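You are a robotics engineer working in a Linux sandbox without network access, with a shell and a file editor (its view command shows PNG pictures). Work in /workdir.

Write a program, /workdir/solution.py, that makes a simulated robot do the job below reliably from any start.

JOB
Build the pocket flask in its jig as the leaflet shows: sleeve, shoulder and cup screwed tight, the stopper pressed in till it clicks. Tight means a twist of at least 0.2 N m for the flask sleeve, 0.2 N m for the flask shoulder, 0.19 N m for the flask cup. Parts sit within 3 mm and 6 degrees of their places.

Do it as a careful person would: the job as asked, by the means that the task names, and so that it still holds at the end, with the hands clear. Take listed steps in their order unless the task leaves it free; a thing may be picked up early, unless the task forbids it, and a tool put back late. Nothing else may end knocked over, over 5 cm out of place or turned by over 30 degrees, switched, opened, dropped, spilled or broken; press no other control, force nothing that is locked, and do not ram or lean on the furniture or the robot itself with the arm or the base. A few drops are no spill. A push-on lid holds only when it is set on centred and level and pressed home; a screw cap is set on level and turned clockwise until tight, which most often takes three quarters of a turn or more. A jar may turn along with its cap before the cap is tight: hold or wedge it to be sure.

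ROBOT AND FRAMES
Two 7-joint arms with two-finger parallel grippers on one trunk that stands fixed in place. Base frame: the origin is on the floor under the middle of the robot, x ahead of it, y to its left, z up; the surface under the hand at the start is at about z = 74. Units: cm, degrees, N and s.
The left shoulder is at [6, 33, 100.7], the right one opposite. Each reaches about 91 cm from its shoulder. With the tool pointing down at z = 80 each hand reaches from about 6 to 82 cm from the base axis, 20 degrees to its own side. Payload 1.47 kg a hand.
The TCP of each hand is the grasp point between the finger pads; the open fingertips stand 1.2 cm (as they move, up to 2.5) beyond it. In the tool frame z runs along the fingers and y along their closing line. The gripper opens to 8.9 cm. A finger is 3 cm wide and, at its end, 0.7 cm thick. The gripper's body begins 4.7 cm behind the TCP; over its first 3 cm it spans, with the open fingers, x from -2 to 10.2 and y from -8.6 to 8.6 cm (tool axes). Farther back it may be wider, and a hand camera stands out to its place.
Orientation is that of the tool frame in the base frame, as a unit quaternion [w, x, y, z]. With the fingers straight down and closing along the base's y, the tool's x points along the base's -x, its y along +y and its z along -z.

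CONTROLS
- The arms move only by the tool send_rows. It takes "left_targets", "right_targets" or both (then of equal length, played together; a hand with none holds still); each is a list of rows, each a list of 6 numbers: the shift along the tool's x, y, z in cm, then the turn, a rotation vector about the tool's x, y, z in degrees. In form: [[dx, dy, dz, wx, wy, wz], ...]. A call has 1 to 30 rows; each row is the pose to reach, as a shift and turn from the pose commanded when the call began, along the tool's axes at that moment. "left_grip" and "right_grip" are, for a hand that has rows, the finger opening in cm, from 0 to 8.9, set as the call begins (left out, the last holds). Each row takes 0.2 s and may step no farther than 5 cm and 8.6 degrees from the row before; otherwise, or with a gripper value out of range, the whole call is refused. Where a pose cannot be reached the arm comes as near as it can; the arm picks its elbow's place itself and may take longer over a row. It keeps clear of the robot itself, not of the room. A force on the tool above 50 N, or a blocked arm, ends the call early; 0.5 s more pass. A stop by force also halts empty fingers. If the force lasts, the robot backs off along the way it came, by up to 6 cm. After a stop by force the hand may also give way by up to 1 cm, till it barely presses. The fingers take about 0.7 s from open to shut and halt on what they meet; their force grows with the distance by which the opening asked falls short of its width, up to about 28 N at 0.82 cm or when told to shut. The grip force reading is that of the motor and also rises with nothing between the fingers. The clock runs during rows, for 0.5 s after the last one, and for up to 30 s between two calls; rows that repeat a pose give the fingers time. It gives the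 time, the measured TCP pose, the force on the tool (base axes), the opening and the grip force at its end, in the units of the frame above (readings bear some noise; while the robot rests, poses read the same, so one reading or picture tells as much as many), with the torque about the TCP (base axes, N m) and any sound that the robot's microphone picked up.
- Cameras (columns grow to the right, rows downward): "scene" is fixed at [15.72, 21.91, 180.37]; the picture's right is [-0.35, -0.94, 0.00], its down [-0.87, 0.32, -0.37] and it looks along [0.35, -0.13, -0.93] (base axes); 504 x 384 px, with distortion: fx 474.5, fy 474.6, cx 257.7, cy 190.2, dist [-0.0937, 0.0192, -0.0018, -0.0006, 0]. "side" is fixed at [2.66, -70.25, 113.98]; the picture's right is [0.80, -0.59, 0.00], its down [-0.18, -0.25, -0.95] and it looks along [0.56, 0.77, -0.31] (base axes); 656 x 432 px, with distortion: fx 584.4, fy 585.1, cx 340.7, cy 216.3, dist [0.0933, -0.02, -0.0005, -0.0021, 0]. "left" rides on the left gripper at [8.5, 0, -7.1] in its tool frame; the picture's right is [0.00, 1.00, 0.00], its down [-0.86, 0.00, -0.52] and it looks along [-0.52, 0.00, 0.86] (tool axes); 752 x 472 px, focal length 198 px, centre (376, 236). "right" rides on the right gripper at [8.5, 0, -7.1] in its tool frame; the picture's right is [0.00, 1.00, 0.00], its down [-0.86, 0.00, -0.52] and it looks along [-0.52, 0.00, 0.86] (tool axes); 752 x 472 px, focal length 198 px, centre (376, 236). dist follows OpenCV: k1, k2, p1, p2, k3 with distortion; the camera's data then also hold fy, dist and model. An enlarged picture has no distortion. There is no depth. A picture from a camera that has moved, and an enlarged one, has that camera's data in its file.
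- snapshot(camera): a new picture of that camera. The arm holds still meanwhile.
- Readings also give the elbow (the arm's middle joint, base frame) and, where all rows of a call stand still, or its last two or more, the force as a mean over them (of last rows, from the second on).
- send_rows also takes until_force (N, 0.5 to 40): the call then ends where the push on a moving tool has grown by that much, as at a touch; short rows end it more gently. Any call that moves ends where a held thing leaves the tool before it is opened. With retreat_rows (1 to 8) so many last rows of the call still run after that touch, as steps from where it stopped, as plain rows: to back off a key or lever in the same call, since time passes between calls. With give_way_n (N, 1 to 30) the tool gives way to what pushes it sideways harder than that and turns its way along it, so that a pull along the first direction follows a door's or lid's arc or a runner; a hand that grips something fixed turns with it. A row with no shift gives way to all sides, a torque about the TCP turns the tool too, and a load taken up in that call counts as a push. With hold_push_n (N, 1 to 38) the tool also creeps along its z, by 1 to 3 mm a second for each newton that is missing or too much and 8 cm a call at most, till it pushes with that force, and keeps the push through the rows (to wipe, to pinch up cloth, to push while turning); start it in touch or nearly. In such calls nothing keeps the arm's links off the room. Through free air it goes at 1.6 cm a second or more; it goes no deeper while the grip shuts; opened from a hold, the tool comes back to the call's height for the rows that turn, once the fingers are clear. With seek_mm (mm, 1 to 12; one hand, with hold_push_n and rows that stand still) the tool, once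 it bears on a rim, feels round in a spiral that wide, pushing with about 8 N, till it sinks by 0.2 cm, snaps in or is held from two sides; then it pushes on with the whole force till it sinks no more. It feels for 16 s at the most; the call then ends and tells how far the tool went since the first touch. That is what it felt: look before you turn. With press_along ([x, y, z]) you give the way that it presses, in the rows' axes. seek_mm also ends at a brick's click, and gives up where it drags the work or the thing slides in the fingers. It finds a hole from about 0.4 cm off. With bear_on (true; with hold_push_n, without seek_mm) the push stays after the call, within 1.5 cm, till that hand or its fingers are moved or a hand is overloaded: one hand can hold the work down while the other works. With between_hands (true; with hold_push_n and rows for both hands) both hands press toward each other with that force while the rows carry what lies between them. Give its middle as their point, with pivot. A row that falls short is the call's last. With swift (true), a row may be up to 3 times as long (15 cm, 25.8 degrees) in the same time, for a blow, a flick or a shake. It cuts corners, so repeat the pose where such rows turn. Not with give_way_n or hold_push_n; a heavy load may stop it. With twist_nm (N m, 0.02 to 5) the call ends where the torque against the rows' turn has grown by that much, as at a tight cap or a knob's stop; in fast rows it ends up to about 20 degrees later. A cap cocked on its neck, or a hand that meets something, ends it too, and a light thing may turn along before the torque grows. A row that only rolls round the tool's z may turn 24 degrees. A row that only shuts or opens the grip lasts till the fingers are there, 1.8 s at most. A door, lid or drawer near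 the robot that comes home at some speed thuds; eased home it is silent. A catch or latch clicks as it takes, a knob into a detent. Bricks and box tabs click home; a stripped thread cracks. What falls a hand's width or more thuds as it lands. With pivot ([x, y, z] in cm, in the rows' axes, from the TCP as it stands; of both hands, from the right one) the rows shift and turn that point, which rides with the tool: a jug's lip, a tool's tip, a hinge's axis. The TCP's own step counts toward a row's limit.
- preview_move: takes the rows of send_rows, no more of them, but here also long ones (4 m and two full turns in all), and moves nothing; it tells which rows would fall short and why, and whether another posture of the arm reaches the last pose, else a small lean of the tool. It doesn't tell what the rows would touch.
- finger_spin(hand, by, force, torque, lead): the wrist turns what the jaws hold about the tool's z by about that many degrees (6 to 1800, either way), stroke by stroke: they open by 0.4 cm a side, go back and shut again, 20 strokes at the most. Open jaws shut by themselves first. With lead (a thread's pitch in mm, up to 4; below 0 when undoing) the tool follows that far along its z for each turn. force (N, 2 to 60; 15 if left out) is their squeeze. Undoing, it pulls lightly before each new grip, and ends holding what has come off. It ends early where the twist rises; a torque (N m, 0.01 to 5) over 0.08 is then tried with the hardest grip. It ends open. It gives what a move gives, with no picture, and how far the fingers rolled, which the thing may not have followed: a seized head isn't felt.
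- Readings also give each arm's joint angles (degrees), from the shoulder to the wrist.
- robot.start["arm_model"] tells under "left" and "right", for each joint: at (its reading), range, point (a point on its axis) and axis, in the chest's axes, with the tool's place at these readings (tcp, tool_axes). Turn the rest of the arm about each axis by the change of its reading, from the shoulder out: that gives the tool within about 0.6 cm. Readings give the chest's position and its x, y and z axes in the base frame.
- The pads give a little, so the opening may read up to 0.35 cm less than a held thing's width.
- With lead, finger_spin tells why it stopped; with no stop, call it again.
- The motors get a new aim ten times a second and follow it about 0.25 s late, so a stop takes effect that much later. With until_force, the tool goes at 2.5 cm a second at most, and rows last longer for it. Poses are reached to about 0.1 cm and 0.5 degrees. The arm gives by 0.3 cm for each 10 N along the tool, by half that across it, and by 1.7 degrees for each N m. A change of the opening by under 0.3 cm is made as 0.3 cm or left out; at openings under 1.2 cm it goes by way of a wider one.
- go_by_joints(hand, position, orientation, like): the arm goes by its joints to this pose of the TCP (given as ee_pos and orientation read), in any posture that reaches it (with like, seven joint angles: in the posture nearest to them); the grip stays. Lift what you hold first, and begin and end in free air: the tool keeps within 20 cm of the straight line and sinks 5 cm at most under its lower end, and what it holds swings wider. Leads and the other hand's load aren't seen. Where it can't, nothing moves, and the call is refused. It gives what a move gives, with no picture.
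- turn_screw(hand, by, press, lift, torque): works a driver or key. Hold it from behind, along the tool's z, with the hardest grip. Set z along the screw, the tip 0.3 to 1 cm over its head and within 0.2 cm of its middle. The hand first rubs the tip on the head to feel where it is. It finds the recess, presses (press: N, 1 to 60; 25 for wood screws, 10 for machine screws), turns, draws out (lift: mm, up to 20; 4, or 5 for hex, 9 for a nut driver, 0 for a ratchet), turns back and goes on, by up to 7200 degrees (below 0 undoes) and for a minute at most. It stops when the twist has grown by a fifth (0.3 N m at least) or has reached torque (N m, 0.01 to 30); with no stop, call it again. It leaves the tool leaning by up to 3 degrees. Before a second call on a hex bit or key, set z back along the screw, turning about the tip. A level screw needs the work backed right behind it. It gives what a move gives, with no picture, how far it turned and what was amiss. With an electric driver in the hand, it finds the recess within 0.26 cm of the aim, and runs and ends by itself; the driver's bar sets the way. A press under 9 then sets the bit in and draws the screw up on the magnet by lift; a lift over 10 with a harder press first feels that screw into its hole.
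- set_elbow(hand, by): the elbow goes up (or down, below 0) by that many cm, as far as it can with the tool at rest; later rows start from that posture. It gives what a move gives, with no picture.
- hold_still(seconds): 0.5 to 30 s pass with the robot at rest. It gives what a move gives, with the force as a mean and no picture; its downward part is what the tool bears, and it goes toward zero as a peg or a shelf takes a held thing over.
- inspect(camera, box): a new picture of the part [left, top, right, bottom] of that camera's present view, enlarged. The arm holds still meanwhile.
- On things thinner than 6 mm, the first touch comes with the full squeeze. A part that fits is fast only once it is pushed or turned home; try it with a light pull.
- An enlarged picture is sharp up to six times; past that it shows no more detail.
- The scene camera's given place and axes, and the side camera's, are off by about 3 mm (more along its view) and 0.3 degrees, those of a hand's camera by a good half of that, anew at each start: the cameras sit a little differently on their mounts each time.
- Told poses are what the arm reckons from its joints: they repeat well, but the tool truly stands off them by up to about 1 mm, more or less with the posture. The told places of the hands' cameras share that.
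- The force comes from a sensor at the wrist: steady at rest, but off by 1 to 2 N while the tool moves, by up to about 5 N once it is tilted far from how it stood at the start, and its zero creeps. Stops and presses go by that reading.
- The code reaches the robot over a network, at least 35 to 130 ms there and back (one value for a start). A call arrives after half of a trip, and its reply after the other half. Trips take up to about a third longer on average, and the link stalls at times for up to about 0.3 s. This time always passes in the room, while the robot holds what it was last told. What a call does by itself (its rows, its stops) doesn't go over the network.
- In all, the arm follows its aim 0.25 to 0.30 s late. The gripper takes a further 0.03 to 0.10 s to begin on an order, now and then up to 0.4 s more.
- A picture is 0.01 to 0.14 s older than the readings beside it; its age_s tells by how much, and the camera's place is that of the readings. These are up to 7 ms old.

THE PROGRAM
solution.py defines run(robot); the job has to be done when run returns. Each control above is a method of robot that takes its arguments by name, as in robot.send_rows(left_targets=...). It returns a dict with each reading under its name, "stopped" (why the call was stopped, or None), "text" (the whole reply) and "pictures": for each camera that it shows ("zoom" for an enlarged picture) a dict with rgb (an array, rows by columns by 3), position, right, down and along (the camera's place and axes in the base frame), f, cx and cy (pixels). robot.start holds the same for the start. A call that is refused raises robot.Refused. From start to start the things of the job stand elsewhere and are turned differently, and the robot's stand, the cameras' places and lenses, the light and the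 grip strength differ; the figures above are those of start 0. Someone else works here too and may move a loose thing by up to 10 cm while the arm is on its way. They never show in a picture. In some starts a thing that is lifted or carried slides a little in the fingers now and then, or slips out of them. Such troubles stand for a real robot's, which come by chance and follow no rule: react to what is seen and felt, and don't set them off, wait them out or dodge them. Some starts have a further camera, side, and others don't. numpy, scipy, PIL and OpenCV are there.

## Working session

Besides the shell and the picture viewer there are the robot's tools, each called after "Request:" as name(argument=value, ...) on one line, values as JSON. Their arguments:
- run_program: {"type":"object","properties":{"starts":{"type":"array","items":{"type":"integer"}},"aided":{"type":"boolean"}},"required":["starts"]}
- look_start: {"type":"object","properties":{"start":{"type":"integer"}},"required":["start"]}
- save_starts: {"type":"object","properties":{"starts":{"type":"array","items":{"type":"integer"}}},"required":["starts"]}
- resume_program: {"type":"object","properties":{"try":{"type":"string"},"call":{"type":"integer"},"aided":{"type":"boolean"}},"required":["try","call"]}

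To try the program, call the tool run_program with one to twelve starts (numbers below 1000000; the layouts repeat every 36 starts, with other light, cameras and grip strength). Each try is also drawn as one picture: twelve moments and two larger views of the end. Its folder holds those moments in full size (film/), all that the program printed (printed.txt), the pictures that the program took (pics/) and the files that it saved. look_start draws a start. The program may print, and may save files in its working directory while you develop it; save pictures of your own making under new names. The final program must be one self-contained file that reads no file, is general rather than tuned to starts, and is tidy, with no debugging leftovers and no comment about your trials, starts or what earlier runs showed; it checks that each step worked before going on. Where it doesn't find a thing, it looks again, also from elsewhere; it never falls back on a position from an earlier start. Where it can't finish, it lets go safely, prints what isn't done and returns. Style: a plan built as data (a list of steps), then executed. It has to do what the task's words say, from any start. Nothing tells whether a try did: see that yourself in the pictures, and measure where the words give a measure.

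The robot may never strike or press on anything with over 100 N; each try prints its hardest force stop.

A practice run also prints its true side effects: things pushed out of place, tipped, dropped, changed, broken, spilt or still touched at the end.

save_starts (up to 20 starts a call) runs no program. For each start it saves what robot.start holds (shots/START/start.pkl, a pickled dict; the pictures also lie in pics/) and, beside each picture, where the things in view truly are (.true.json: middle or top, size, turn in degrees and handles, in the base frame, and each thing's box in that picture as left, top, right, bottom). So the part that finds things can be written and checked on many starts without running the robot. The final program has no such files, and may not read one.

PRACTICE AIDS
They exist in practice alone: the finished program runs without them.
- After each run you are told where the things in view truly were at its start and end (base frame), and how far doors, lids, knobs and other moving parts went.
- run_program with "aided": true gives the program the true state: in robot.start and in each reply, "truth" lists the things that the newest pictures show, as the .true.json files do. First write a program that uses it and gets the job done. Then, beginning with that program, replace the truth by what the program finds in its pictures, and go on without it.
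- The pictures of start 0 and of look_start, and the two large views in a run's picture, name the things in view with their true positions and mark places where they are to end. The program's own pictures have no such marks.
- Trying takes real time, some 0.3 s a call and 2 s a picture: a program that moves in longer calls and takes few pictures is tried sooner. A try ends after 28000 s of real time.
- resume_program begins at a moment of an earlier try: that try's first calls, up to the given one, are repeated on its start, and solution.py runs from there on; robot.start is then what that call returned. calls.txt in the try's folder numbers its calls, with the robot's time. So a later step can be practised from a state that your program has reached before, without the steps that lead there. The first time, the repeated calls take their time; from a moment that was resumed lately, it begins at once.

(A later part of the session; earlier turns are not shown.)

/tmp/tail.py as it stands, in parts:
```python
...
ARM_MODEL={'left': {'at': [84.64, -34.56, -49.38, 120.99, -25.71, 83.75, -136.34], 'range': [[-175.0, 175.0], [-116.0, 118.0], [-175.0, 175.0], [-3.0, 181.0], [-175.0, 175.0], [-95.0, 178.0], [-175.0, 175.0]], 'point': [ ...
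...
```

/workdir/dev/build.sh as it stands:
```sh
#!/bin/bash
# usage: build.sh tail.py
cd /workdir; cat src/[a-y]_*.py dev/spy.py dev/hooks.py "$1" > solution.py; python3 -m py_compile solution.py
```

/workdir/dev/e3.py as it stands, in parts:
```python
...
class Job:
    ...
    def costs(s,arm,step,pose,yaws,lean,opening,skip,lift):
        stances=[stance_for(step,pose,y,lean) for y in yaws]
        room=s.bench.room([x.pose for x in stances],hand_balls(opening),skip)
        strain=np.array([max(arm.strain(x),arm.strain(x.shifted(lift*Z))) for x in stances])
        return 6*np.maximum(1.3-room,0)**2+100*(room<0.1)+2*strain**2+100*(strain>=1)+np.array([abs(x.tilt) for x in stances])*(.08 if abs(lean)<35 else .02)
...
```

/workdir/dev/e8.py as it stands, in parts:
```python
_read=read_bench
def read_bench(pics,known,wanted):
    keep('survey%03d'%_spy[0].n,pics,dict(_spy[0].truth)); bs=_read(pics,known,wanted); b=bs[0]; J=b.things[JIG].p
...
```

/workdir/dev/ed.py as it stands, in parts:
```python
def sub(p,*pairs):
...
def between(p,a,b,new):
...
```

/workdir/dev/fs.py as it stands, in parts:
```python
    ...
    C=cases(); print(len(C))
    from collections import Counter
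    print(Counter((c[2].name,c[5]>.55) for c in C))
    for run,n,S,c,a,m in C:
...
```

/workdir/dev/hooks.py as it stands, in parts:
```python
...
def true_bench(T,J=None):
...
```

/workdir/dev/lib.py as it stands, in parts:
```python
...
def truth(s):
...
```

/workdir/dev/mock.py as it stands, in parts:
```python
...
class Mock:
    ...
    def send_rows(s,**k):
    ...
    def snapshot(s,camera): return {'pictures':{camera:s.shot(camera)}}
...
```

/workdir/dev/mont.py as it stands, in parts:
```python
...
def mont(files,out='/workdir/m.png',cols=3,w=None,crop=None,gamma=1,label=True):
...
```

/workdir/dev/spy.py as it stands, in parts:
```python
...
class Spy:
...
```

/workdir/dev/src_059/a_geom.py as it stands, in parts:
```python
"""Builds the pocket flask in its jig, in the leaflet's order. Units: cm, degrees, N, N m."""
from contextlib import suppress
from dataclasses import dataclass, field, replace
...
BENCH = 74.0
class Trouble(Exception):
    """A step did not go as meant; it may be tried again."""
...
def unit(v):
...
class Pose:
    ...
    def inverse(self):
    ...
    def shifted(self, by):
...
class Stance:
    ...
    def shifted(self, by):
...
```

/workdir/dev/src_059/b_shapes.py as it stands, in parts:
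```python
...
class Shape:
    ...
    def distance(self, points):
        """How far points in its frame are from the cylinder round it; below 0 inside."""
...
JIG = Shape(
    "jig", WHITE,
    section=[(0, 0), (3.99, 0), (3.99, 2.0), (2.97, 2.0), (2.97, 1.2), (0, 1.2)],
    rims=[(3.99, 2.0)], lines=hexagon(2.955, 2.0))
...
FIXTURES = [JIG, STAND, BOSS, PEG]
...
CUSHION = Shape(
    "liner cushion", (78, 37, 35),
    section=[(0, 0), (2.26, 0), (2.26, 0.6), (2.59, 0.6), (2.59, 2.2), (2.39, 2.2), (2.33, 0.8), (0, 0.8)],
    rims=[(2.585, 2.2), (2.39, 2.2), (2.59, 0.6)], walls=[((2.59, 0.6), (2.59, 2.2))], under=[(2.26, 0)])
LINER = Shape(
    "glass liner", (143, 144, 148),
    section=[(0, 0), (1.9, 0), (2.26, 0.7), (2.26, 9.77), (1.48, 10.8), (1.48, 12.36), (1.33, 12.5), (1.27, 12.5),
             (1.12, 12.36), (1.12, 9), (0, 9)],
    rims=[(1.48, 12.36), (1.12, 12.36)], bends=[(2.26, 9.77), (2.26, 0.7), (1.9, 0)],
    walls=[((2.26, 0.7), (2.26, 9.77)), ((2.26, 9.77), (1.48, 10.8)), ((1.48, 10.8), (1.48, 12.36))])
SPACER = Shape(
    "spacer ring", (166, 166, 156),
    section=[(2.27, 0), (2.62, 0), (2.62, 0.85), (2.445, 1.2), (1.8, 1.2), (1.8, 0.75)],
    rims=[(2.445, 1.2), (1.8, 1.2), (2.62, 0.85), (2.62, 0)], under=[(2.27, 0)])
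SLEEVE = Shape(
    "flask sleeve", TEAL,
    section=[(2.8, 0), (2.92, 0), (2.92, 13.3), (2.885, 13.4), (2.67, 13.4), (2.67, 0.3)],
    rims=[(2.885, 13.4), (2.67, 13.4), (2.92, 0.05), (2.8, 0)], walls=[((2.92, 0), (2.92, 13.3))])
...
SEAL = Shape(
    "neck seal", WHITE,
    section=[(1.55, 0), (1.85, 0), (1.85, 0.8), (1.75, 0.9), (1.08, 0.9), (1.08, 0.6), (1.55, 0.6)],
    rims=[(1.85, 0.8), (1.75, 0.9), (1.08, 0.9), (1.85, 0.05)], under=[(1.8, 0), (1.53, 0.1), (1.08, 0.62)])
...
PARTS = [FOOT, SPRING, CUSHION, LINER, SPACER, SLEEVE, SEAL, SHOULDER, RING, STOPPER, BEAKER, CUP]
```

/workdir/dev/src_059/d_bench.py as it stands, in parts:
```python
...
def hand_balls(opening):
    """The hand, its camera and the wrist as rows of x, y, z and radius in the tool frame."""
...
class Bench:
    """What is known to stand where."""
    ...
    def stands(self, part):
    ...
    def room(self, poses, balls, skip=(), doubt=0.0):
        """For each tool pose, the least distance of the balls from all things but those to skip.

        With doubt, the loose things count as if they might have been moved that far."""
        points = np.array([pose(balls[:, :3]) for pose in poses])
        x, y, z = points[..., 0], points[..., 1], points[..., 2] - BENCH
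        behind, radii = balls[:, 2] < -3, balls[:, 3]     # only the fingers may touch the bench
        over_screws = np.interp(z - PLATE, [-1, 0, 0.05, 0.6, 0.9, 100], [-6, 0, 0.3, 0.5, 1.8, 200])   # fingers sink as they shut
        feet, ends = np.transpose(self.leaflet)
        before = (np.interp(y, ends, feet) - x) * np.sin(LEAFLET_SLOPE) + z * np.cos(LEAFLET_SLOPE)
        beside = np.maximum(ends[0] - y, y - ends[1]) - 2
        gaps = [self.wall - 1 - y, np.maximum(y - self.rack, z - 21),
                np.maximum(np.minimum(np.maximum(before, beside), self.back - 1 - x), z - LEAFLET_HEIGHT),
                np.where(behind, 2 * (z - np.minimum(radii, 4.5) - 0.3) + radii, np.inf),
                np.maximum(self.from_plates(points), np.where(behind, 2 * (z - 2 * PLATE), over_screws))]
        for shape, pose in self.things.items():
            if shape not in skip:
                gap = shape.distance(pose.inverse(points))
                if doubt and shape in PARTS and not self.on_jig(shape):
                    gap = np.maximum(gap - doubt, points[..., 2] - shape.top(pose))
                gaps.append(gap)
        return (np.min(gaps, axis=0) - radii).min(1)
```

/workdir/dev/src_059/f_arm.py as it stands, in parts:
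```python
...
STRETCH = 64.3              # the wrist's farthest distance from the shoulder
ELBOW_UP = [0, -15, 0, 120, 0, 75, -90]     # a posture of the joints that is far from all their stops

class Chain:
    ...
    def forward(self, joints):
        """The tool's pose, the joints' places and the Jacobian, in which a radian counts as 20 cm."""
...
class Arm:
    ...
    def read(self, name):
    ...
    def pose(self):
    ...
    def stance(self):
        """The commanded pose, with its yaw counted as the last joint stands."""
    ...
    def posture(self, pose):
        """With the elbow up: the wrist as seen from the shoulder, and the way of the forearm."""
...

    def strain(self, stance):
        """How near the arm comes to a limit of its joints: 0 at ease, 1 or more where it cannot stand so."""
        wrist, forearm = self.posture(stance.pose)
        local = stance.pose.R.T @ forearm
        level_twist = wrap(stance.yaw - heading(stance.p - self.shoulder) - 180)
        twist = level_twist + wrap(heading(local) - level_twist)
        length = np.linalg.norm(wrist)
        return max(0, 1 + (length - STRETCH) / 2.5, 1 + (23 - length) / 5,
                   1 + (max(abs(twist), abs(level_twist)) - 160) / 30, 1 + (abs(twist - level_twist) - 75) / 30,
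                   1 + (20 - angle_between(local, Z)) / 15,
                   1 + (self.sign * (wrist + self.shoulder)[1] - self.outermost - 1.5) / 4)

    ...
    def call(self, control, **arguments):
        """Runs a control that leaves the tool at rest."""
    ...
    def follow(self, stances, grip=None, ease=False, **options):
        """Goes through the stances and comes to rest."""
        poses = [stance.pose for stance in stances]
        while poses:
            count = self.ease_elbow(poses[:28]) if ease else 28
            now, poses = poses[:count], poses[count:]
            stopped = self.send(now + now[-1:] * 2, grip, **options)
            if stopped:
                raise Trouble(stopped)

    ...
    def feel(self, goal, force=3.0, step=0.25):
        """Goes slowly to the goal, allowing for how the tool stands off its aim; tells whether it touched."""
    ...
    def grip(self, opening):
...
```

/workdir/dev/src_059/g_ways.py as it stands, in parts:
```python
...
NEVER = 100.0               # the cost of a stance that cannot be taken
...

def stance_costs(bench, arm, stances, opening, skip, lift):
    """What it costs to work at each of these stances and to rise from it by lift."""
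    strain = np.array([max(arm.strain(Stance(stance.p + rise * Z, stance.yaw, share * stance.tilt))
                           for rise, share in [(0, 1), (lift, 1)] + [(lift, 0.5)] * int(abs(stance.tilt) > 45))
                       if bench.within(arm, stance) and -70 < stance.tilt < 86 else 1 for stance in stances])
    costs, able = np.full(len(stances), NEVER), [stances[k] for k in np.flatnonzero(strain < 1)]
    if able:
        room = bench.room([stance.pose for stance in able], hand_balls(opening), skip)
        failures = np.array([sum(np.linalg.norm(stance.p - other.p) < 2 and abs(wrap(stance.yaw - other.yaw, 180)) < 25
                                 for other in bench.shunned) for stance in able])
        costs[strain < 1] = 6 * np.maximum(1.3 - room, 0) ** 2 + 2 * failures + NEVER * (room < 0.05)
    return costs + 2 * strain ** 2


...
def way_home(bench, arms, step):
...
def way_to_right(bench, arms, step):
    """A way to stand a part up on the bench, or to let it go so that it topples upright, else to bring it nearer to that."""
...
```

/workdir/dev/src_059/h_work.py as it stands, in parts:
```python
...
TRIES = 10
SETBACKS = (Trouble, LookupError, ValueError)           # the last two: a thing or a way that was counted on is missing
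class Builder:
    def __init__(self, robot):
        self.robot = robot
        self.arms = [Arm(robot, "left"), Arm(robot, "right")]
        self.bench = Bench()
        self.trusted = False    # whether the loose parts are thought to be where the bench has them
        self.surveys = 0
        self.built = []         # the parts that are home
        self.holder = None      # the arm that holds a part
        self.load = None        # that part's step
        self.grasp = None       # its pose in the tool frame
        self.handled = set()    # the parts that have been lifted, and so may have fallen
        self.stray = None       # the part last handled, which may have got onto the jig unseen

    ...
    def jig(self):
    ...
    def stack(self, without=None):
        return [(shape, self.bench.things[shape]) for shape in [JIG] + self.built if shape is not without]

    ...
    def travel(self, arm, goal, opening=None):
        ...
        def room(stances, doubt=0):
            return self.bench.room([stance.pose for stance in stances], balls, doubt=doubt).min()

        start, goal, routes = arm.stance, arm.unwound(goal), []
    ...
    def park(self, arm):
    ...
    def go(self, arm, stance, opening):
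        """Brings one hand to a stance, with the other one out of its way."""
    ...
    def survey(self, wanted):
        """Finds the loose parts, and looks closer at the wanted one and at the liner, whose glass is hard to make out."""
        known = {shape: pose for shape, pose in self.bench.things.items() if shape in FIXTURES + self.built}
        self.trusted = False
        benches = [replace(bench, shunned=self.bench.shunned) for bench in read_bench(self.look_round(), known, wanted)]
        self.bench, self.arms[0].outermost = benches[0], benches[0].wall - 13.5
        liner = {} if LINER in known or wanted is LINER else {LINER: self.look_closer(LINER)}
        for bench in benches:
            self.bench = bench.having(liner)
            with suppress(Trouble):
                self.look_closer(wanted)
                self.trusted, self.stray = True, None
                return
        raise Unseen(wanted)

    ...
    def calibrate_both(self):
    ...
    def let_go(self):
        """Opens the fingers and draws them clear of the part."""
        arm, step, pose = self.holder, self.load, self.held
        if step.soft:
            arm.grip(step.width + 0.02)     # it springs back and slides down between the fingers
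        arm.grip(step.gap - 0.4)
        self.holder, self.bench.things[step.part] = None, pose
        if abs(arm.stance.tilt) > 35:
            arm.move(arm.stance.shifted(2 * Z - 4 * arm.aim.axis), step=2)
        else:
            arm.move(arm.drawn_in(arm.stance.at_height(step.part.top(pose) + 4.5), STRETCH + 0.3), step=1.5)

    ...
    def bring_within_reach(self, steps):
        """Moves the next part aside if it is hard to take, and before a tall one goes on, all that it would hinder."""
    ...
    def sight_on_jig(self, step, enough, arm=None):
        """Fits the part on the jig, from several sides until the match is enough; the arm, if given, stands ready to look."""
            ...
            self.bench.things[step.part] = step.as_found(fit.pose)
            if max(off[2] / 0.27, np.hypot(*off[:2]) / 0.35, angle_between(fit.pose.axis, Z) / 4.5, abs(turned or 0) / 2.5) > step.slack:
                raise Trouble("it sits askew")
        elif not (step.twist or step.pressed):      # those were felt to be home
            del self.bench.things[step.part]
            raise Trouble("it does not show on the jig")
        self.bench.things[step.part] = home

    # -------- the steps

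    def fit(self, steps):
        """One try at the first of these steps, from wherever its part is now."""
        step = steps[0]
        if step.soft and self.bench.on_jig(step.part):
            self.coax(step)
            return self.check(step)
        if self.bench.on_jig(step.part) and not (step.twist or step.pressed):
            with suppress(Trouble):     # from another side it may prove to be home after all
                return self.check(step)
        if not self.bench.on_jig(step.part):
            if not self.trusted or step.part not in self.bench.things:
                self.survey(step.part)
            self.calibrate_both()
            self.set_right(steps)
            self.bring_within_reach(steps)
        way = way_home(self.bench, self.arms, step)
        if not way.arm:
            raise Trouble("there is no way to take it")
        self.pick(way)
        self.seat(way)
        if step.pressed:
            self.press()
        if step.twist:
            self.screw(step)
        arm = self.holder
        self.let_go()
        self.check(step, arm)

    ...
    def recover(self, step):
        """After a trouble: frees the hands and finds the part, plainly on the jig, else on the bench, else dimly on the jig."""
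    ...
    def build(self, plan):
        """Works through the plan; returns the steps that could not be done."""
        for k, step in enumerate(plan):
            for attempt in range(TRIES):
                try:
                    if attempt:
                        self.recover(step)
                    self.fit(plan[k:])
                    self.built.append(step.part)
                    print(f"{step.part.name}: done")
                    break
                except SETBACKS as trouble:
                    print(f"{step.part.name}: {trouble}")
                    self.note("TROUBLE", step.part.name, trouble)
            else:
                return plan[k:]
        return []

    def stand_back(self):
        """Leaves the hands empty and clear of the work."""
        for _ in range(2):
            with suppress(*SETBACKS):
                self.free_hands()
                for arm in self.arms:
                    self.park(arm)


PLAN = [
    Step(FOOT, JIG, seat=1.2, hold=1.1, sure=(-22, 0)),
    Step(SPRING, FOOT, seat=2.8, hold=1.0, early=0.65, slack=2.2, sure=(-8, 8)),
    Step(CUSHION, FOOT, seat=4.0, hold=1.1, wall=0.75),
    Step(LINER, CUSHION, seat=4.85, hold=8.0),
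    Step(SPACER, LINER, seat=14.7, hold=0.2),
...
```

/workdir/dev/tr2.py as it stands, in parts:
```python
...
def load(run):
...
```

```bash
cd /workdir; cp dev/solution_059.py solution.py; ls runs/061_start367/pics; cat dev/mont.py; cat dev/mc2.py
```

```text
189_scene.json
189_scene.png
190_zoom.json
190_zoom.png
193_scene.json
193_scene.png
194_zoom.json
194_zoom.png
197_scene.json
197_scene.png
198_zoom.json
198_zoom.png
202_scene.json
202_scene.png
203_zoom.json
203_zoom.png
import sys
from PIL import Image, ImageDraw
def mont(files,out='/workdir/m.png',cols=3,w=None,crop=None,gamma=1,label=True):
    ims=[Image.open(f).convert('RGB') if isinstance(f,str) else Image.fromarray(f) for f in files]
    if crop: ims=[i.crop((int(i.width*crop),0,int(i.width*(1-crop)),i.height)) for i in ims]
    if w: ims=[i.resize((w,int(i.height*w/i.width)),Image.LANCZOS) for i in ims]
    if gamma!=1: ims=[i.point(lambda v:int(255*(v/255)**gamma)) for i in ims]
    W=max(i.width for i in ims);H=max(i.height for i in ims)
    M=Image.new('RGB',(W*cols,H*((len(ims)+cols-1)//cols)))
    for k,i in enumerate(ims):
        if label and isinstance(files[k],str): ImageDraw.Draw(i).text((3,3),files[k].split('/')[-1],fill=(255,255,0))
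        M.paste(i,(W*(k%cols),H*(k//cols)))
    M.save(out)
# how often a part that has fallen anywhere near can be brought home, as planned
from lib import *
exec(open('/workdir/dev/hooks.py').read().split('def _note')[1].split('Builder.peek=_peek')[1])
import collections
class R: pass
rng=np.random.default_rng(int(sys.argv[1])); res=collections.defaultdict(list); T0=time.time()
while time.time()-T0<float(sys.argv[2]):
    n=rng.integers(36); r=R(); r.start=pickle.load(open(f'/workdir/shots/{n}/start.pkl','rb')); b=true_bench(truth(n)); J=b.things[JIG].p
    arms=[Arm(r,'left'),Arm(r,'right')]; arms[0].outermost=b.wall-13.5
    k=rng.integers(12); S=PLAN[k].part
    for s in PLAN[:k]: b.things[s.part]=Pose(J+s.seat*Z)
    b.things[BOSS]=Pose(J+[6.05,-23.55,0]); home=b.things.pop(S)
    for _ in range(200):
        u=rng.random(); tilt=0 if S is RING else 90 if S.long else 0 if u<.4 else 180 if (S.flat or u<.55) and S is not SPRING else S.lying
        spot=home.p*[1,1,0]+74*Z; spot=spot+(J-spot)*rng.uniform(0,.6)+np.r_[rng.normal(size=2)*9,0]; h=rng.uniform(0,360)
        p=resting(S,spot,h,tilt); pts=p([[0,0,z] for z in np.linspace(0,S.height,5)]); rel=spot-J
        if min(sh.distance(q.inverse(pts)).min() for sh,q in b.things.items())>S.radius and b.from_plates(pts[None]).min()>S.radius*.6 and b.front+1<spot[0] and (pts[:,0].max()-J[0]<(21-S.radius*.5 if -21<rel[1]<25 else 30)) and b.rack+3<spot[1]<b.wall-3: break
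    else: continue
    b.things[S]=p; step=replace(PLAN[k],wall=0.,soft=S in(CUSHION,SEAL),fallen=not S.long); out=[]; t0=time.time()
    if easiest_view(b,arms,np.r_[spot[:2],S.top(p)])[0]>=NEVER: out.append('NOVIEW')
    for move in range(4):
        if b.stands(S): break
        pw=lambda b:way_to_right(b,arms,step); w=pw(b); o=w.cost>8 and in_the_way(b,S,PLAN[k:],pw)
        if o: b=b.without(o.part); out.append('room'); w=pw(b)
        if not w.arm: out.append('NONE'); break
        out.append('%s%.0f'%('E' if w.step.endwise else '',w.cost))
        b.things[S]=resting(S,S.spot(w.goal)) if S.flat and lies(w.goal) else w.goal
    ok=b.stands(S) and 'NOVIEW' not in out
    if ok:
        pw=lambda b:way_in_time(b,arms,PLAN[k],[]); w=pw(b); o=w.cost>8 and in_the_way(b,S,PLAN[k:],pw)
        if o: b=b.without(o.part); w=pw(b)
        ok=w.cost<NEVER; out.append('home%.0f'%w.cost)
    res[S.name].append(ok)
    if not ok: print('BAD',n,S.name,'J',J[:2].round(),'rel',rel[:2].round(1),'reach %.0f'%min(np.linalg.norm((spot-a.shoulder)[:2]) for a in arms),'h %.0f'%wrap(h),tilt,out,flush=True)
print({k.split()[-1]:'%d/%d'%(sum(v),len(v)) for k,v in res.items()})
```

```bash
cd /workdir/dev; python - <<'E'
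from mont import mont
d='/workdir/runs/061_start367/pics/'
mont([d+'190_zoom.png',d+'194_zoom.png',d+'203_zoom.png',d+'193_scene.png'],cols=2,w=700)
E
python - <<'E'
from lib import *
class R: pass
r=R(); r.start=pickle.load(open('/workdir/shots/7/start.pkl','rb')); a=Arm(r,'left')
np.set_printoptions(precision=1,suppress=True)
for j in ([34.0, 64.1, -27.8, 66.9, -48.2, 97.6, 125.4],[33.5, 66.4, -27.4, 65.8, -47.5, 97.2, 126.5],[34.4, 71.8, -27.1, 55.1, -45.6, 102.8, 123.8]):
    t,pts,_=a.chain.forward(np.array(j)); print(t.p,'\n',pts[3:])
    w,f=a.posture(t); print('posture',w+a.shoulder,f,'knuckle',t.p-24.7*t.axis)
print(a.chain.axes)
E
```

```text
[64.7 38.6 89.1] 
 [[ 30.9  19.2 109.3]
 [ 62.8  13.7  95.7]
 [ 62.8  13.7  95.7]
 [ 67.3  23.9  90.4]]
posture [63.1 13.7 96.1] [ 0.8 -0.3 -0.6] knuckle [69.  14.3 91.3]
[64.7 38.6 87.1] 
 [[ 31.3  19.2 108.2]
 [ 62.9  13.8  93.8]
 [ 62.9  13.8  93.8]
 [ 67.3  23.9  88.4]]
posture [63.2 13.8 94.2] [ 0.8 -0.3 -0.6] knuckle [68.9 14.4 89.3]
[65.6 34.6 87.1] 
 [[ 31.5  18.4 105.4]
 [ 63.4   9.7  93.5]
 [ 63.4   9.7  93.5]
 [ 68.1  19.9  88.5]]
posture [63.7  9.7 93.9] [ 0.8 -0.3 -0.5] knuckle [69.7 10.4 89.4]
[[ 0.   0.  -1. ]
 [-0.6  0.8  0. ]
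 [ 0.5  0.4 -0.8]
 [-0.7  0.7 -0.1]
 [-0.7 -0.6  0.3]
 [-0.7  0.7  0. ]
 [-0.  -0.   1. ]]
```

View /workdir/m.png

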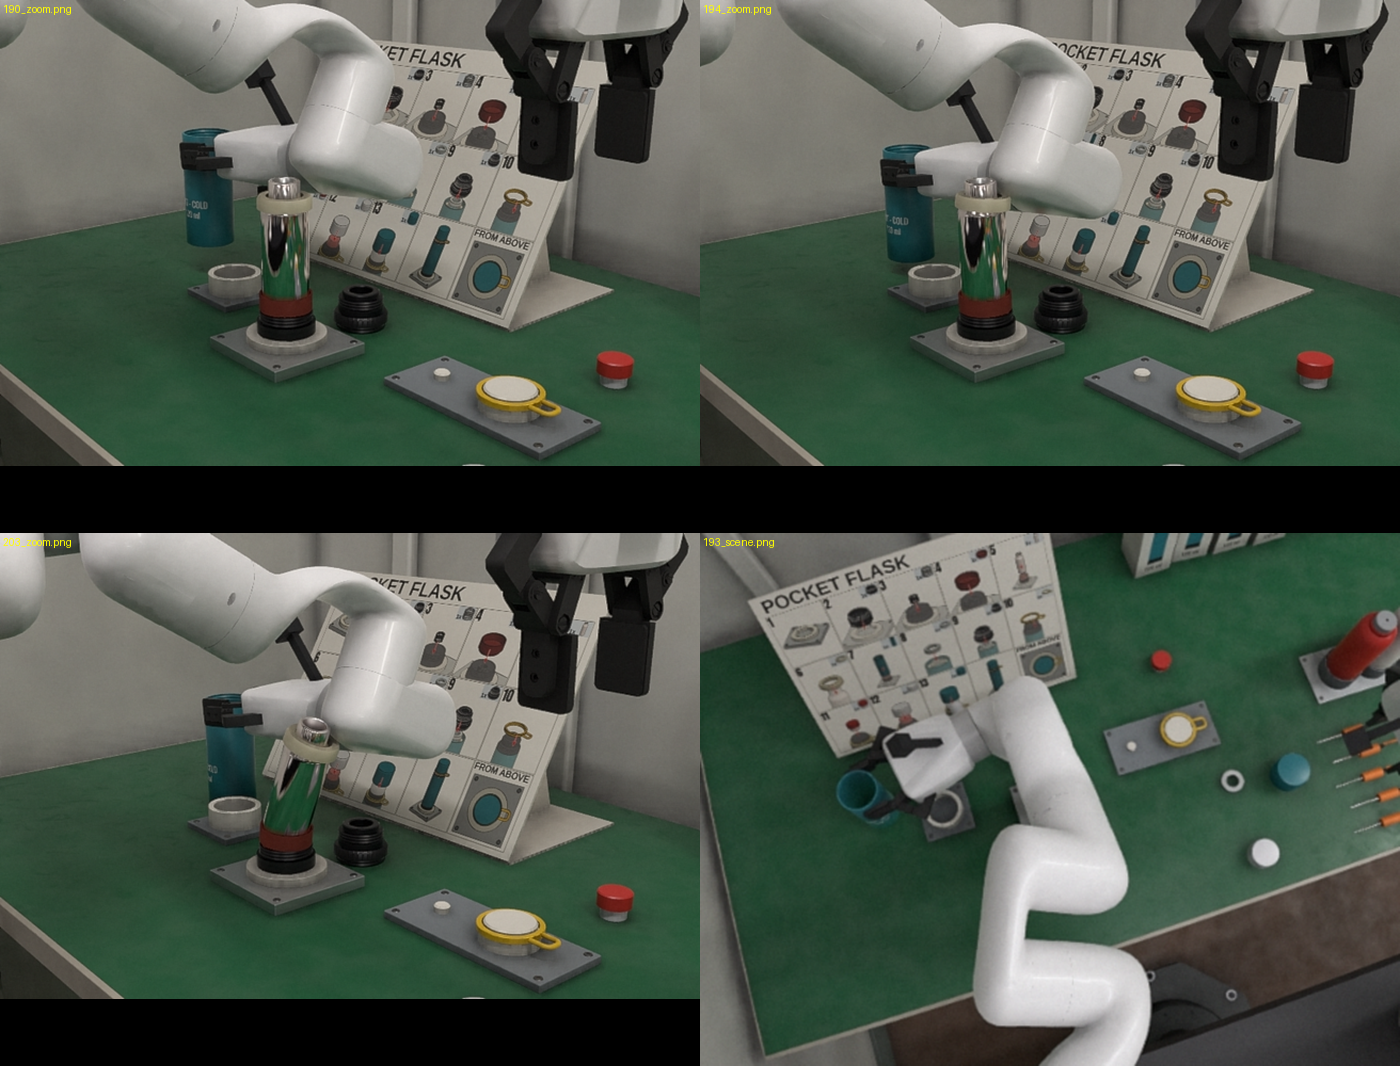

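```bash
cd /workdir/dev; cat ed.py; cat lib.py; python - <<'E'
from ed import sub
sub('/workdir/src/d_bench.py',
('''        return (np.min(gaps, axis=0) - radii).min(1)
''','''        return (np.min(gaps, axis=0) - radii).min(1)

    def room_behind(self, arm, poses):
        """For each tool pose, the least distance of the arm's wrist and forearm from the parts."""
        balls = np.array([arm.balls(pose) for pose in poses])
        gaps = [shape.distance(pose.inverse(balls[..., :3])) for shape, pose in self.things.items() if shape in PARTS]
        return (np.min(gaps + [balls[..., 2] - BENCH], axis=0) - balls[..., 3]).min(1)
'''))
sub('/workdir/src/f_arm.py',
('''ELBOW_UP = [0,''','''# balls for the wrist's housing and the forearm: from the wrist along the forearm and along the sixth joint's axis, radius
ARM_BALLS = np.array([(0, -3, 4.6), (0, 2, 4.6), (0, 7, 4.6), (-7, 7, 4.0), (-16, 0, 6.0), (-23, 0, 6.0)])
ELBOW_UP = [0,'''),
('''    def strain(self, stance):''','''    def balls(self, pose):
        """The wrist and the forearm as rows of x, y, z and radius in the base frame."""
        wrist, forearm = self.posture(pose)
        return np.c_[self.shoulder + wrist + ARM_BALLS[:, :2] @ [forearm, unit(np.cross(forearm, pose.axis))], ARM_BALLS[:, 2]]

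    def strain(self, stance):'''))
sub('/workdir/src/g_ways.py',
('''def stance_costs(''','''def backed_off(stance):
    """Where a hand that leans far goes when it has let go."""
    return stance.shifted(2 * Z - 4 * stance.pose.axis)


def stance_costs('''),
('''        room = bench.room([stance.pose for stance in able], hand_balls(opening), skip)
''','''        poses = [stance.pose for stance in able]
        room = np.min([bench.room(poses, hand_balls(opening), skip), bench.room_behind(arm, poses),
                       bench.room_behind(arm, [backed_off(stance).pose for stance in able])], axis=0)
'''))
sub('/workdir/src/h_work.py',
('''            return self.bench.room([stance.pose for stance in stances], balls, doubt=doubt).min()
''','''            poses = [stance.pose for stance in stances]
            return np.minimum(self.bench.room(poses, balls, doubt=doubt), self.bench.room_behind(arm, poses)).min()
'''),
('''arm.move(arm.stance.shifted(2 * Z - 4 * arm.aim.axis), step=2)''','''arm.move(backed_off(arm.stance), step=2)'''))
E
cat > w1.py <<'E'
# the ordinary plans of all layouts, with and without the wrist's balls
from lib import *
exec(open('/workdir/dev/hooks.py').read().split('def _note')[1].split('Builder.peek=_peek')[1])
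class R: pass
real=Bench.room_behind
def off(self,arm,poses): return np.full(len(poses),99.)
def gap(b,w):
    if not w.arm: return 0
    s=w.step; st=[s.stance(b.things[s.part],w.pick_yaw,w.lean),s.stance(w.goal,w.put_yaw,w.lean)]
    return real(b,w.arm,[x.pose for x in st]+[backed_off(st[1]).pose]).min()
for n in range(int(sys.argv[1]),36,2):
    r=R(); r.start=pickle.load(open(f'/workdir/shots/{n}/start.pkl','rb')); b=true_bench(truth(n)); J=b.things[JIG].p
    arms=[Arm(r,'left'),Arm(r,'right')]; arms[0].outermost=b.wall-13.5; out=[]
    for k,s in enumerate(PLAN):
        S=s.part
        for move in range(3):
            if b.stands(S): break
            step=replace(s,wall=0.,soft=S in(CUSHION,SEAL),fallen=not S.long)
            Bench.room_behind=off; w0=way_to_right(b,arms,step); Bench.room_behind=real; w=way_to_right(b,arms,step)
            out.append('%s up %.1f(gap %.1f)->%.1f(%.1f)'%(S.name.split()[-1],w0.cost,gap(b,w0),w.cost,gap(b,w)))
            if not w.arm: break
            b.things[S]=w.goal
        if b.stands(S):
            w=way_home(b,arms,s); Bench.room_behind=off; w0=way_home(b,arms,s); Bench.room_behind=real
            if abs(w.cost-w0.cost)>.01: out.append('%s home %.1f(gap %.1f)->%.1f(%.1f)'%(S.name.split()[-1],w0.cost,gap(b,w0),w.cost,gap(b,w)))
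        b.things[S]=Pose(J+s.seat*Z)
    print(n,*out,sep=' | ',flush=True)
E
(timeout 280 python w1.py 0 > /tmp/w0.txt 2>&1 & timeout 280 python w1.py 1 > /tmp/w1.txt 2>&1; wait); cat /tmp/w0.txt /tmp/w1.txt
```

```text
def sub(p,*pairs):
    p='/workdir/src/'+p; s=open(p).read()
    for a,b in pairs:
        assert s.count(a)==1,(p,s.count(a),a)
        s=s.replace(a,b)
    open(p,'w').write(s)
def between(p,a,b,new):
    p='/workdir/src/'+p; s=open(p).read(); i=s.index(a); j=s.index(b,i) if b else len(s)
    open(p,'w').write(s[:i]+new+s[j:])
import sys,pickle,json,glob,os,time
for _f in sorted(glob.glob('/workdir/src/[a-y]_*.py')): exec(compile(open(_f).read(),_f,'exec'),globals())
from mont import mont
np.set_printoptions(precision=3,suppress=True,linewidth=200)
def draw(pic,items,gamma=0.75,k=1):
    im=(255*(pic.rgb/255.)**gamma).astype(np.uint8)
    if k!=1: im=cv2.resize(im,None,fx=k,fy=k,interpolation=cv2.INTER_CUBIC)
    for shape,pose in items:
        pts,_=pic.outline(shape,pose)
        for u in pic.project(pose(pts)): cv2.circle(im,tuple(np.round(((u+.5)*k-.5)*16).astype(int)),12,(255,0,255),-1,cv2.LINE_AA,4)
    return im
def loadpkl(f,opening=8.9):
    z=pickle.load(open(f,'rb')); A=np.array([z['right'],z['down'],z['along']])
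    return Picture(z,z['position']-A.T@CAMERA_AXES@CAMERA_AT,opening)
def truth(s):
    T={}
    for f in sorted(glob.glob(f'/workdir/shots/{s}/pics/*.true.json')):
        for t in json.load(open(f))['things']: T[t['name']]=t
    T['glass liner']=T['slim glass liner']
    return T
def loadkeep(f):
    rgb,d,items=pickle.load(open(f,'rb'))
    p=Picture.__new__(Picture); p.__dict__.update(d); p.rgb=rgb; p.tool=Pose(*d['tool']); p._slopes={}
    N={v.name:v for v in globals().values() if isinstance(v,Shape)}
    return p,[(N[n],Pose(a,b)) for n,a,b in items]
Traceback (most recent call last):
  File "/workdir/dev/w1.py", line 5, in <module>
    real=Bench.room_behind
         ^^^^^^^^^^^^^^^^^
AttributeError: type object 'Bench' has no attribute 'room_behind'
Traceback (most recent call last):
  File "/workdir/dev/w1.py", line 5, in <module>
    real=Bench.room_behind
         ^^^^^^^^^^^^^^^^^
AttributeError: type object 'Bench' has no attribute 'room_behind'
Traceback (most recent call last):
  File "<stdin>", line 2, in <module>
  File "/workdir/dev/ed.py", line 2, in sub
    p='/workdir/src/'+p; s=open(p).read()
                           ~~~~^^^
FileNotFoundError: [Errno 2] No such file or directory: '/workdir/src//workdir/src/d_bench.py'
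```

```bash
cd /workdir/dev; python - <<'E'
from ed import sub
sub('d_bench.py',
('''        return (np.min(gaps, axis=0) - radii).min(1)
''','''        return (np.min(gaps, axis=0) - radii).min(1)

    def room_behind(self, arm, poses):
        """For each tool pose, the least distance of the arm's wrist and forearm from the bench and the parts."""
        balls = np.array([arm.balls(pose) for pose in poses])
        gaps = [shape.distance(pose.inverse(balls[..., :3])) for shape, pose in self.things.items() if shape in PARTS]
        return (np.min(gaps + [balls[..., 2] - BENCH], axis=0) - balls[..., 3]).min(1)
'''))
sub('f_arm.py',
('''ELBOW_UP = [0,''','''# balls for the wrist's housing and the forearm: from the wrist along the forearm and along the sixth joint's axis, radius
ARM_BALLS = np.array([(0, -3, 4.6), (0, 2, 4.6), (0, 7, 4.6), (-7, 7, 4.0), (-16, 0, 6.0), (-23, 0, 6.0)])
ELBOW_UP = [0,'''),
('''    def strain(self, stance):''','''    def balls(self, pose):
        """The wrist and the forearm as rows of x, y, z and radius in the base frame."""
        wrist, forearm = self.posture(pose)
        return np.c_[self.shoulder + wrist + ARM_BALLS[:, :2] @ [forearm, unit(np.cross(forearm, pose.axis))], ARM_BALLS[:, 2]]

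    def strain(self, stance):'''))
sub('g_ways.py',
('''def stance_costs(''','''def backed_off(stance):
    """Where a hand that leans far goes when it has let go."""
    return stance.shifted(2 * Z - 4 * stance.pose.axis)


def stance_costs('''),
('''        room = bench.room([stance.pose for stance in able], hand_balls(opening), skip)
''','''        poses = [stance.pose for stance in able]
        room = np.min([bench.room(poses, hand_balls(opening), skip), bench.room_behind(arm, poses),
                       bench.room_behind(arm, [backed_off(stance).pose for stance in able])], axis=0)
'''))
sub('h_work.py',
('''            return self.bench.room([stance.pose for stance in stances], balls, doubt=doubt).min()
''','''            poses = [stance.pose for stance in stances]
            return np.minimum(self.bench.room(poses, balls, doubt=doubt), self.bench.room_behind(arm, poses)).min()
'''),
('''arm.move(arm.stance.shifted(2 * Z - 4 * arm.aim.axis), step=2)''','''arm.move(backed_off(arm.stance), step=2)'''))
E
(timeout 280 python w1.py 0 > /tmp/w0.txt 2>&1 & timeout 280 python w1.py 1 > /tmp/w1.txt 2>&1; wait); cat /tmp/w0.txt /tmp/w1.txt
```

```text
0 | sleeve up 4.1(gap 18.5)->4.1(18.5) | sleeve up 3.1(gap 9.6)->3.1(9.6)
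2 | sleeve up 4.2(gap 18.1)->4.2(18.1) | sleeve up 3.0(gap 13.3)->3.0(13.3)
4 | sleeve up 3.1(gap 4.6)->3.1(4.6)
6 | sleeve up 3.9(gap 17.9)->3.9(17.9) | sleeve up 2.9(gap 14.6)->2.9(14.6)
8 | sleeve up 4.2(gap 17.9)->4.2(17.9) | sleeve up 3.2(gap 6.0)->3.2(6.0)
10 | sleeve up 2.8(gap 11.7)->2.8(11.7)
12 | sleeve up 3.0(gap 5.3)->3.0(5.3)
14 | sleeve up 4.1(gap 18.1)->4.1(18.1) | sleeve up 3.1(gap 9.6)->3.1(9.6)
16 | sleeve up 3.3(gap 6.2)->3.3(6.2) | beaker home 4.3(gap 0.3)->5.2(1.8)
18 | sleeve up 4.1(gap 18.3)->4.1(18.3) | sleeve up 3.1(gap 8.8)->3.1(8.8)
20 | sleeve up 2.9(gap 15.4)->2.9(15.4)
22 | sleeve up 4.1(gap 7.0)->4.1(7.0) | sleeve up 3.1(gap 7.9)->3.1(7.9)
24 | sleeve up 2.9(gap 14.6)->2.9(14.6)
26 | sleeve up 3.0(gap 15.6)->3.0(15.6)
28 | sleeve up 2.9(gap 1.3)->2.9(1.3)
30 | sleeve up 4.1(gap 15.3)->4.1(15.3) | sleeve up 2.9(gap 12.5)->2.9(12.5)
32 | sleeve up 4.4(gap 19.1)->4.4(19.1) | sleeve up 3.1(gap 7.6)->3.1(7.6)
34 | sleeve up 2.9(gap 11.9)->2.9(11.9)
1 | sleeve up 3.4(gap 9.0)->3.4(9.0)
3 | sleeve up 2.8(gap 10.7)->2.8(10.7)
5 | sleeve up 3.6(gap 18.6)->3.6(18.6) | sleeve up 2.9(gap 7.1)->2.9(7.1)
7 | sleeve up 2.9(gap -2.3)->3.0(7.5)
9 | sleeve up 2.7(gap 6.5)->2.7(6.5)
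11 | sleeve up 2.9(gap 6.7)->2.9(6.7)
13 | sleeve up 2.8(gap 9.7)->2.8(9.7)
15 | sleeve up 4.1(gap 18.1)->4.1(18.1) | sleeve up 3.0(gap 4.1)->3.0(4.1) | seal home 10.8(gap 0.5)->11.1(4.1)
17 | sleeve up 2.7(gap 4.4)->2.7(4.4)
19 | sleeve up 3.9(gap 17.0)->3.9(17.0)
21 | sleeve up 2.9(gap 9.0)->2.9(9.0)
23 | sleeve up 3.0(gap 4.2)->3.0(4.2)
25 | sleeve up 3.1(gap 19.1)->3.1(19.1)
27 | sleeve up 3.9(gap 19.1)->3.9(19.1) | sleeve up 3.1(gap 10.0)->3.1(10.0)
29 | liner up 4.6(gap 17.5)->4.6(17.5) | liner up 2.7(gap 12.7)->2.7(12.7) | sleeve up 4.1(gap 19.1)->4.1(19.1) | sleeve up 3.0(gap 4.1)->3.0(4.1)
31 | sleeve up 5.0(gap 9.9)->5.0(9.9)
33 | liner up 7.0(gap 19.1)->7.0(19.1) | liner up 2.6(gap 16.1)->2.6(16.1) | sleeve up 2.9(gap 1.7)->2.9(1.7)
35 | sleeve up 2.8(gap 12.2)->2.8(12.2)
```

```bash
cd /workdir/dev; head -20 ../src/a_geom.py; python - <<'E'
from ed import sub,between
sub('g_ways.py',
('''        room = np.min([bench.room(poses, hand_balls(opening), skip), bench.room_behind(arm, poses),
                       bench.room_behind(arm, [backed_off(stance).pose for stance in able])], axis=0)
''','''        behind = np.minimum(bench.room_behind(arm, poses), bench.room_behind(arm, [backed_off(stance).pose for stance in able]))
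        room = np.minimum(bench.room(poses, hand_balls(opening), skip), behind)
'''),
('''        costs[strain < 1] = 6 * np.maximum(1.3 - room, 0) ** 2 + 2 * failures + NEVER * (room < 0.05)
''','''        costs[strain < 1] = (6 * np.maximum(1.3 - room, 0) ** 2 + 0.3 * np.maximum(4 - behind, 0)
                             + 2 * failures + NEVER * (room < 0.05))
'''))
sub('h_work.py',
('''        self.built = []         # the parts that are home''','''        self.built = {}         # the parts that are home, each with its step'''),
('''for shape in [JIG] + self.built if''','''for shape in [JIG, *self.built] if'''),
('''if shape in FIXTURES + self.built}''','''if shape in [*FIXTURES, *self.built]}'''),
('''    # -------- the steps
''','''    def take_stock(self):
        """Looks again at the spacer and the liner, which stand free; what no longer shows has to be fitted anew."""
        for part in (SPACER, LINER):
            step = self.built.pop(part)
            if self.sight_on_jig(step, 0.6).match > 0.6:
                self.built[part] = step
                break
            del self.bench.things[part]
        if SPACER not in self.built:
            raise Trouble("the parts that it goes over are no longer home")

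    # -------- the steps
'''),
('''            self.bring_within_reach(steps)
''','''            self.bring_within_reach(steps)
            if step.part is SLEEVE:
                self.take_stock()
'''))
between('h_work.py','''        for k, step in enumerate(plan):
            for attempt''','''    def stand_back''','''        setbacks, troubled = Counter(), False
        while (steps := plan[len(self.built):]) and setbacks[steps[0]] < TRIES:
            step = steps[0]
            try:
                if troubled:
                    self.recover(step)
                self.fit(steps)
                self.built[step.part], troubled = step, False
                print(f"{step.part.name}: done")
            except SETBACKS as trouble:
                setbacks[step], troubled = setbacks[step] + 1, True
                print(f"{step.part.name}: {trouble}")
                self.note("TROUBLE", step.part.name, trouble)
        return steps

''')
sub('a_geom.py',('from contextlib import','from collections import Counter\nfrom contextlib import'))
E
grep -n "built" spy.py hooks.py; cat spy.py | head -70; grep -n "def true_bench" -A22 hooks.py
```

```text
"""Builds the pocket flask in its jig, in the leaflet's order. Units: cm, degrees, N, N m."""
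from contextlib import suppress
from dataclasses import dataclass, field, replace
from functools import cache, cached_property
from itertools import product

import cv2
import numpy as np
from scipy import ndimage
from scipy.optimize import least_squares
from scipy.spatial.transform import Rotation

X, Y, Z = np.eye(3)
BENCH = 74.0


class Trouble(Exception):
    """A step did not go as meant; it may be tried again."""


import pickle, time
np.set_printoptions(precision=3,suppress=True,linewidth=220)
def log(*a):
    with open('log.txt','a') as f: print(*a,file=f)
class Spy:
    def __init__(s,robot):
        s._r=robot; s.Refused=robot.Refused; s.start=robot.start; s.n=0; s.k=0; s.truth={}
        s._keep('start',{},robot.start)
    def _keep(s,name,k,r):
        d={a:b for a,b in r.items() if a!='pictures'}
        d['pictures']={c:{a:b for a,b in p.items() if a!='rgb'} for c,p in r.get('pictures',{}).items()}
        for t in r.get('truth') or []: s.truth[t['name']]=t
        with open('trace.pkl','ab') as f: pickle.dump((s.n,name,k,d),f)
    def __getattr__(s,name):
        def call(**k):
            r=getattr(s._r,name)(**k); s.n+=1; s._keep(name,k,r); return r
        return call
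35:def true_bench(T,J=None):
36-    T['glass liner']=T['slim glass liner']
37-    if J is None: J=np.r_[np.array(T['carrying ring']['centre'][:2])+[-6.05,24.6],74]
38-    th={JIG:Pose(J),STAND:Pose(J+[5,16.3,0])}
39-    for st in PLAN: th[st.part]=tpose(st.part,T[st.part.name])
40-    m=np.ones(CELLS.shape[:2],np.uint8); d=CELLS-J
41-    for x0,x1,y0,y1 in((-5.7,5.7,-5.7,5.7),(1,9,12.3,20.3),(2,10,-30,-12),(21,60,-10,32)): m[(d[...,0]>x0)&(d[...,0]<x1)&(d[...,1]>y0)&(d[...,1]<y1)]=0
42-    f=(ndimage.distance_transform_edt(m)*CELL).astype(np.float32)
43-    return Bench(th,J[1]+54,J[1]-49,((J[0]+21,J[1]-19),(J[0]+21,J[1]+23)),J[0]+36,J[0]-24,f)
44-def keep(name,pics,extra=None):
45-    pickle.dump(([{k:(v if k!='tool' else (v.p,v.R)) for k,v in p.__dict__.items() if k!='_slopes'} for p in pics],extra),open(name+'.pkl','wb'))
```

```bash
cd /workdir/dev; python - <<'E'
from lib import *
am=pickle.load(open('/workdir/shots/7/start.pkl','rb'))['arm_model']
e8=open('e8.py').read().split('_run=run')[0]
open('e20.py','w').write('ARM_MODEL=%r\n'%am+e8+'''
def run(robot):
    r=_spy[0]=Spy(robot); r.start=dict(robot.hold_still(seconds=0.5)); r.start['arm_model']=ARM_MODEL; r.start.setdefault('pictures',{})
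    s=Builder(r); a=s.arms[0]
    a.feel(a.pose.p-4.6*Z,step=0.2); a.grip(7.2); a.move(backed_off(a.stance),step=2); a.move(a.stance.shifted(-6*Y),step=1.0); a.move(a.stance.shifted(16*Z))
    J=np.array([56.5,14,74.]); s.bench.things[JIG]=Pose(J); s.bench.wall=68
    for st in PLAN[:3]: s.bench.things[st.part]=Pose(J+st.seat*Z); s.built[st.part]=st
    s.park(a); s.surveys=1; s.survey(SLEEVE); s.calibrate_both()
    for st in PLAN[3:5]: s.bench.things[st.part]=Pose(s.jig.p+st.seat*Z); s.built[st.part]=st
    left=s.build(PLAN[:6]); s.stand_back(); print([x.part.name for x in left])
''')
E
./build.sh dev/e20.py
```

```text
(no output)
```

Request:
resume_program(try="059_start367", call=154)

```text
start 367: the program crashed; ended at 499 s after 47 calls; force stops 0; side effects: none; picture: runs/062_start367/film.png
truly, at the start (base frame, cm): flask foot middle [68.0, 24.0, 75.6], turned -84.0 degrees; foot spring middle [42.2, -6.8, 74.8], turned -61.0 degrees; liner cushion middle [45.5, 20.4, 75.1], turned 13.0 degrees; slim glass liner middle [53.0, -5.0, 80.2], turned 84.0 degrees; spacer ring middle [42.3, 35.1, 74.6], turned 137.0 degrees; neck seal middle [51.9, -15.5, 74.4], turned -79.0 degrees; carrying ring middle [62.5, -10.6, 76.3], turned -90.0 degrees; inner beaker middle [39.2, -15.7, 75.3], turned 127.0 degrees; flask sleeve middle [59.9, 45.9, 76.9], turned 95.0 degrees; flask shoulder middle [66.7, 14.5, 76.0], turned 78.0 degrees; flask stopper middle [75.0, -11.2, 75.3], turned -92.0 degrees; flask cup middle [50.2, -24.6, 76.0], turned 169.0 degrees; temperature probe middle [37.7, -36.4, 74.7], turned 0.0 degrees; temperature probe middle [45.7, -36.4, 74.7], turned 0.0 degrees; temperature probe middle [41.7, -37.6, 74.7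], turned 0.0 degrees; temperature probe middle [49.7, -37.6, 74.7], turned 0.0 degrees
truly, at the end (base frame, cm): flask foot middle [56.4, 14.0, 76.8], turned -90.0 degrees; liner cushion middle [56.4, 14.0, 79.1], turned 12.0 degrees; slim glass liner middle [56.4, 14.0, 85.1], turned 85.0 degrees; spacer ring middle [56.6, 14.0, 89.4], turned 136.0 degrees; neck seal middle [51.9, -15.5, 74.4], turned -79.0 degrees; carrying ring middle [62.5, -10.6, 76.3], turned -90.0 degrees; inner beaker middle [39.2, -15.7, 75.3], turned 127.0 degrees; flask sleeve middle [66.3, 38.9, 80.7], turned -94.0 degrees; flask shoulder middle [66.7, 14.5, 76.0], turned 78.0 degrees; flask stopper middle [75.0, -11.2, 75.3], turned -92.0 degrees; flask cup middle [50.2, -24.6, 76.0], turned 169.0 degrees; leaflet middle [86.0, 24.4, 87.3], turned -88.0 degrees; test flask middle [64.5, -40.0, 83.9], turned -90.0 degrees; temperature probe middle [45.7, -36.4, 74.7], turned 0.0 degrees; temperature probe middle [49.7, -37.6, 74.7], turned 0.0 degrees; temperature probe middle [41.7, -37.6, 74.7], turned 0.0 degrees
Traceback (most recent call last):
  File "solution.py", line 2095, in run
    s.park(a); s.surveys=1; s.survey(SLEEVE); s.calibrate_both()
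                            ~~~~~~~~^^^^^^^^
  File "solution.py", line 1497, in survey
    liner = {} if LINER in known or wanted is LINER else {LINER: self.look_closer(LINER)}
                                                                 ~~~~~~~~~~~~~~~~^^^^^^^
  File "solution.py", line 1514, in look_closer
    raise Unseen(part)
<run_path>.Unseen: the glass liner does not show where it was looked for
```

```bash
cd /workdir; cp dev/solution_059.py solution.py; cut -c1-220 runs/062_start367/log.txt | head -90
```

```text
SURVEY [56.5 14. ] wall 53.4 rack -49.4 leaflet 20.3 flask sleeve [66.2 38.8 80.7] [ 50.6 -20.4  76.9] [61.  10.8 76.9] [52.  10.8 80.7] [67.  32.6 76.9]
    seal[ 52.  -15.6  74.4] stopp[ 75.2 -11.2  75.3] beake[ 39.2 -15.6  75.3] sleev[66.2 38.8 80.7] cup[ 50.2 -24.6  76. ] shoul[66.6 14.6 76. ] ring[62.6 -9.6 76.2] liner[75.8  8.4 80.2]
    fit k001_044_glass_liner_sight_loose moved [-0.016  0.017  0.   ] tilt 0.0 yaw 0.0 match 0.20
 [44 488s] loose glass liner [75.164  9.507 80.829] [0.095 0.101 0.99 ] 0.31
    fit k002_046_glass_liner_sight_loose moved [ 0.001 -0.002  0.   ] tilt 0.0 yaw 0.0 match 0.16
 [46 499s] loose glass liner [76.837  8.516 79.787] [-0.362 -0.211  0.908] 0.45
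```

```bash
cd /workdir/dev; python - <<'E'
s=open('e20.py').read()
old=s[s.index("    a.feel(a.pose.p-4.6"):s.index("    J=np.array")]
new='''    def move(d,n,**k):
        a.call('hold_still',seconds=0.5) if 0 else None
        a.reading=r.hold_still(seconds=0.5); v=a.pose.R.T@np.array(d,float)
        a.reading=r.send_rows(left_targets=[[*map(float,v*(i+1)/n),0,0,0] for i in range(n)],**k); a.aim=a.pose
    move([0,0,-2],4); move([0,0,-2.6],13,until_force=3); move([0,0,0],4,left_grip=7.2)
    move(np.array([0,0,2])-4*a.pose.axis,3); move([0,-3,-1.5],6); move([-1.5,-6,0],6); move([0,0,16],6)
    r.snapshot(camera='scene')
'''
open('e20.py','w').write(s.replace(old,new))
E
./build.sh dev/e20.py
```

```text
(no output)
```

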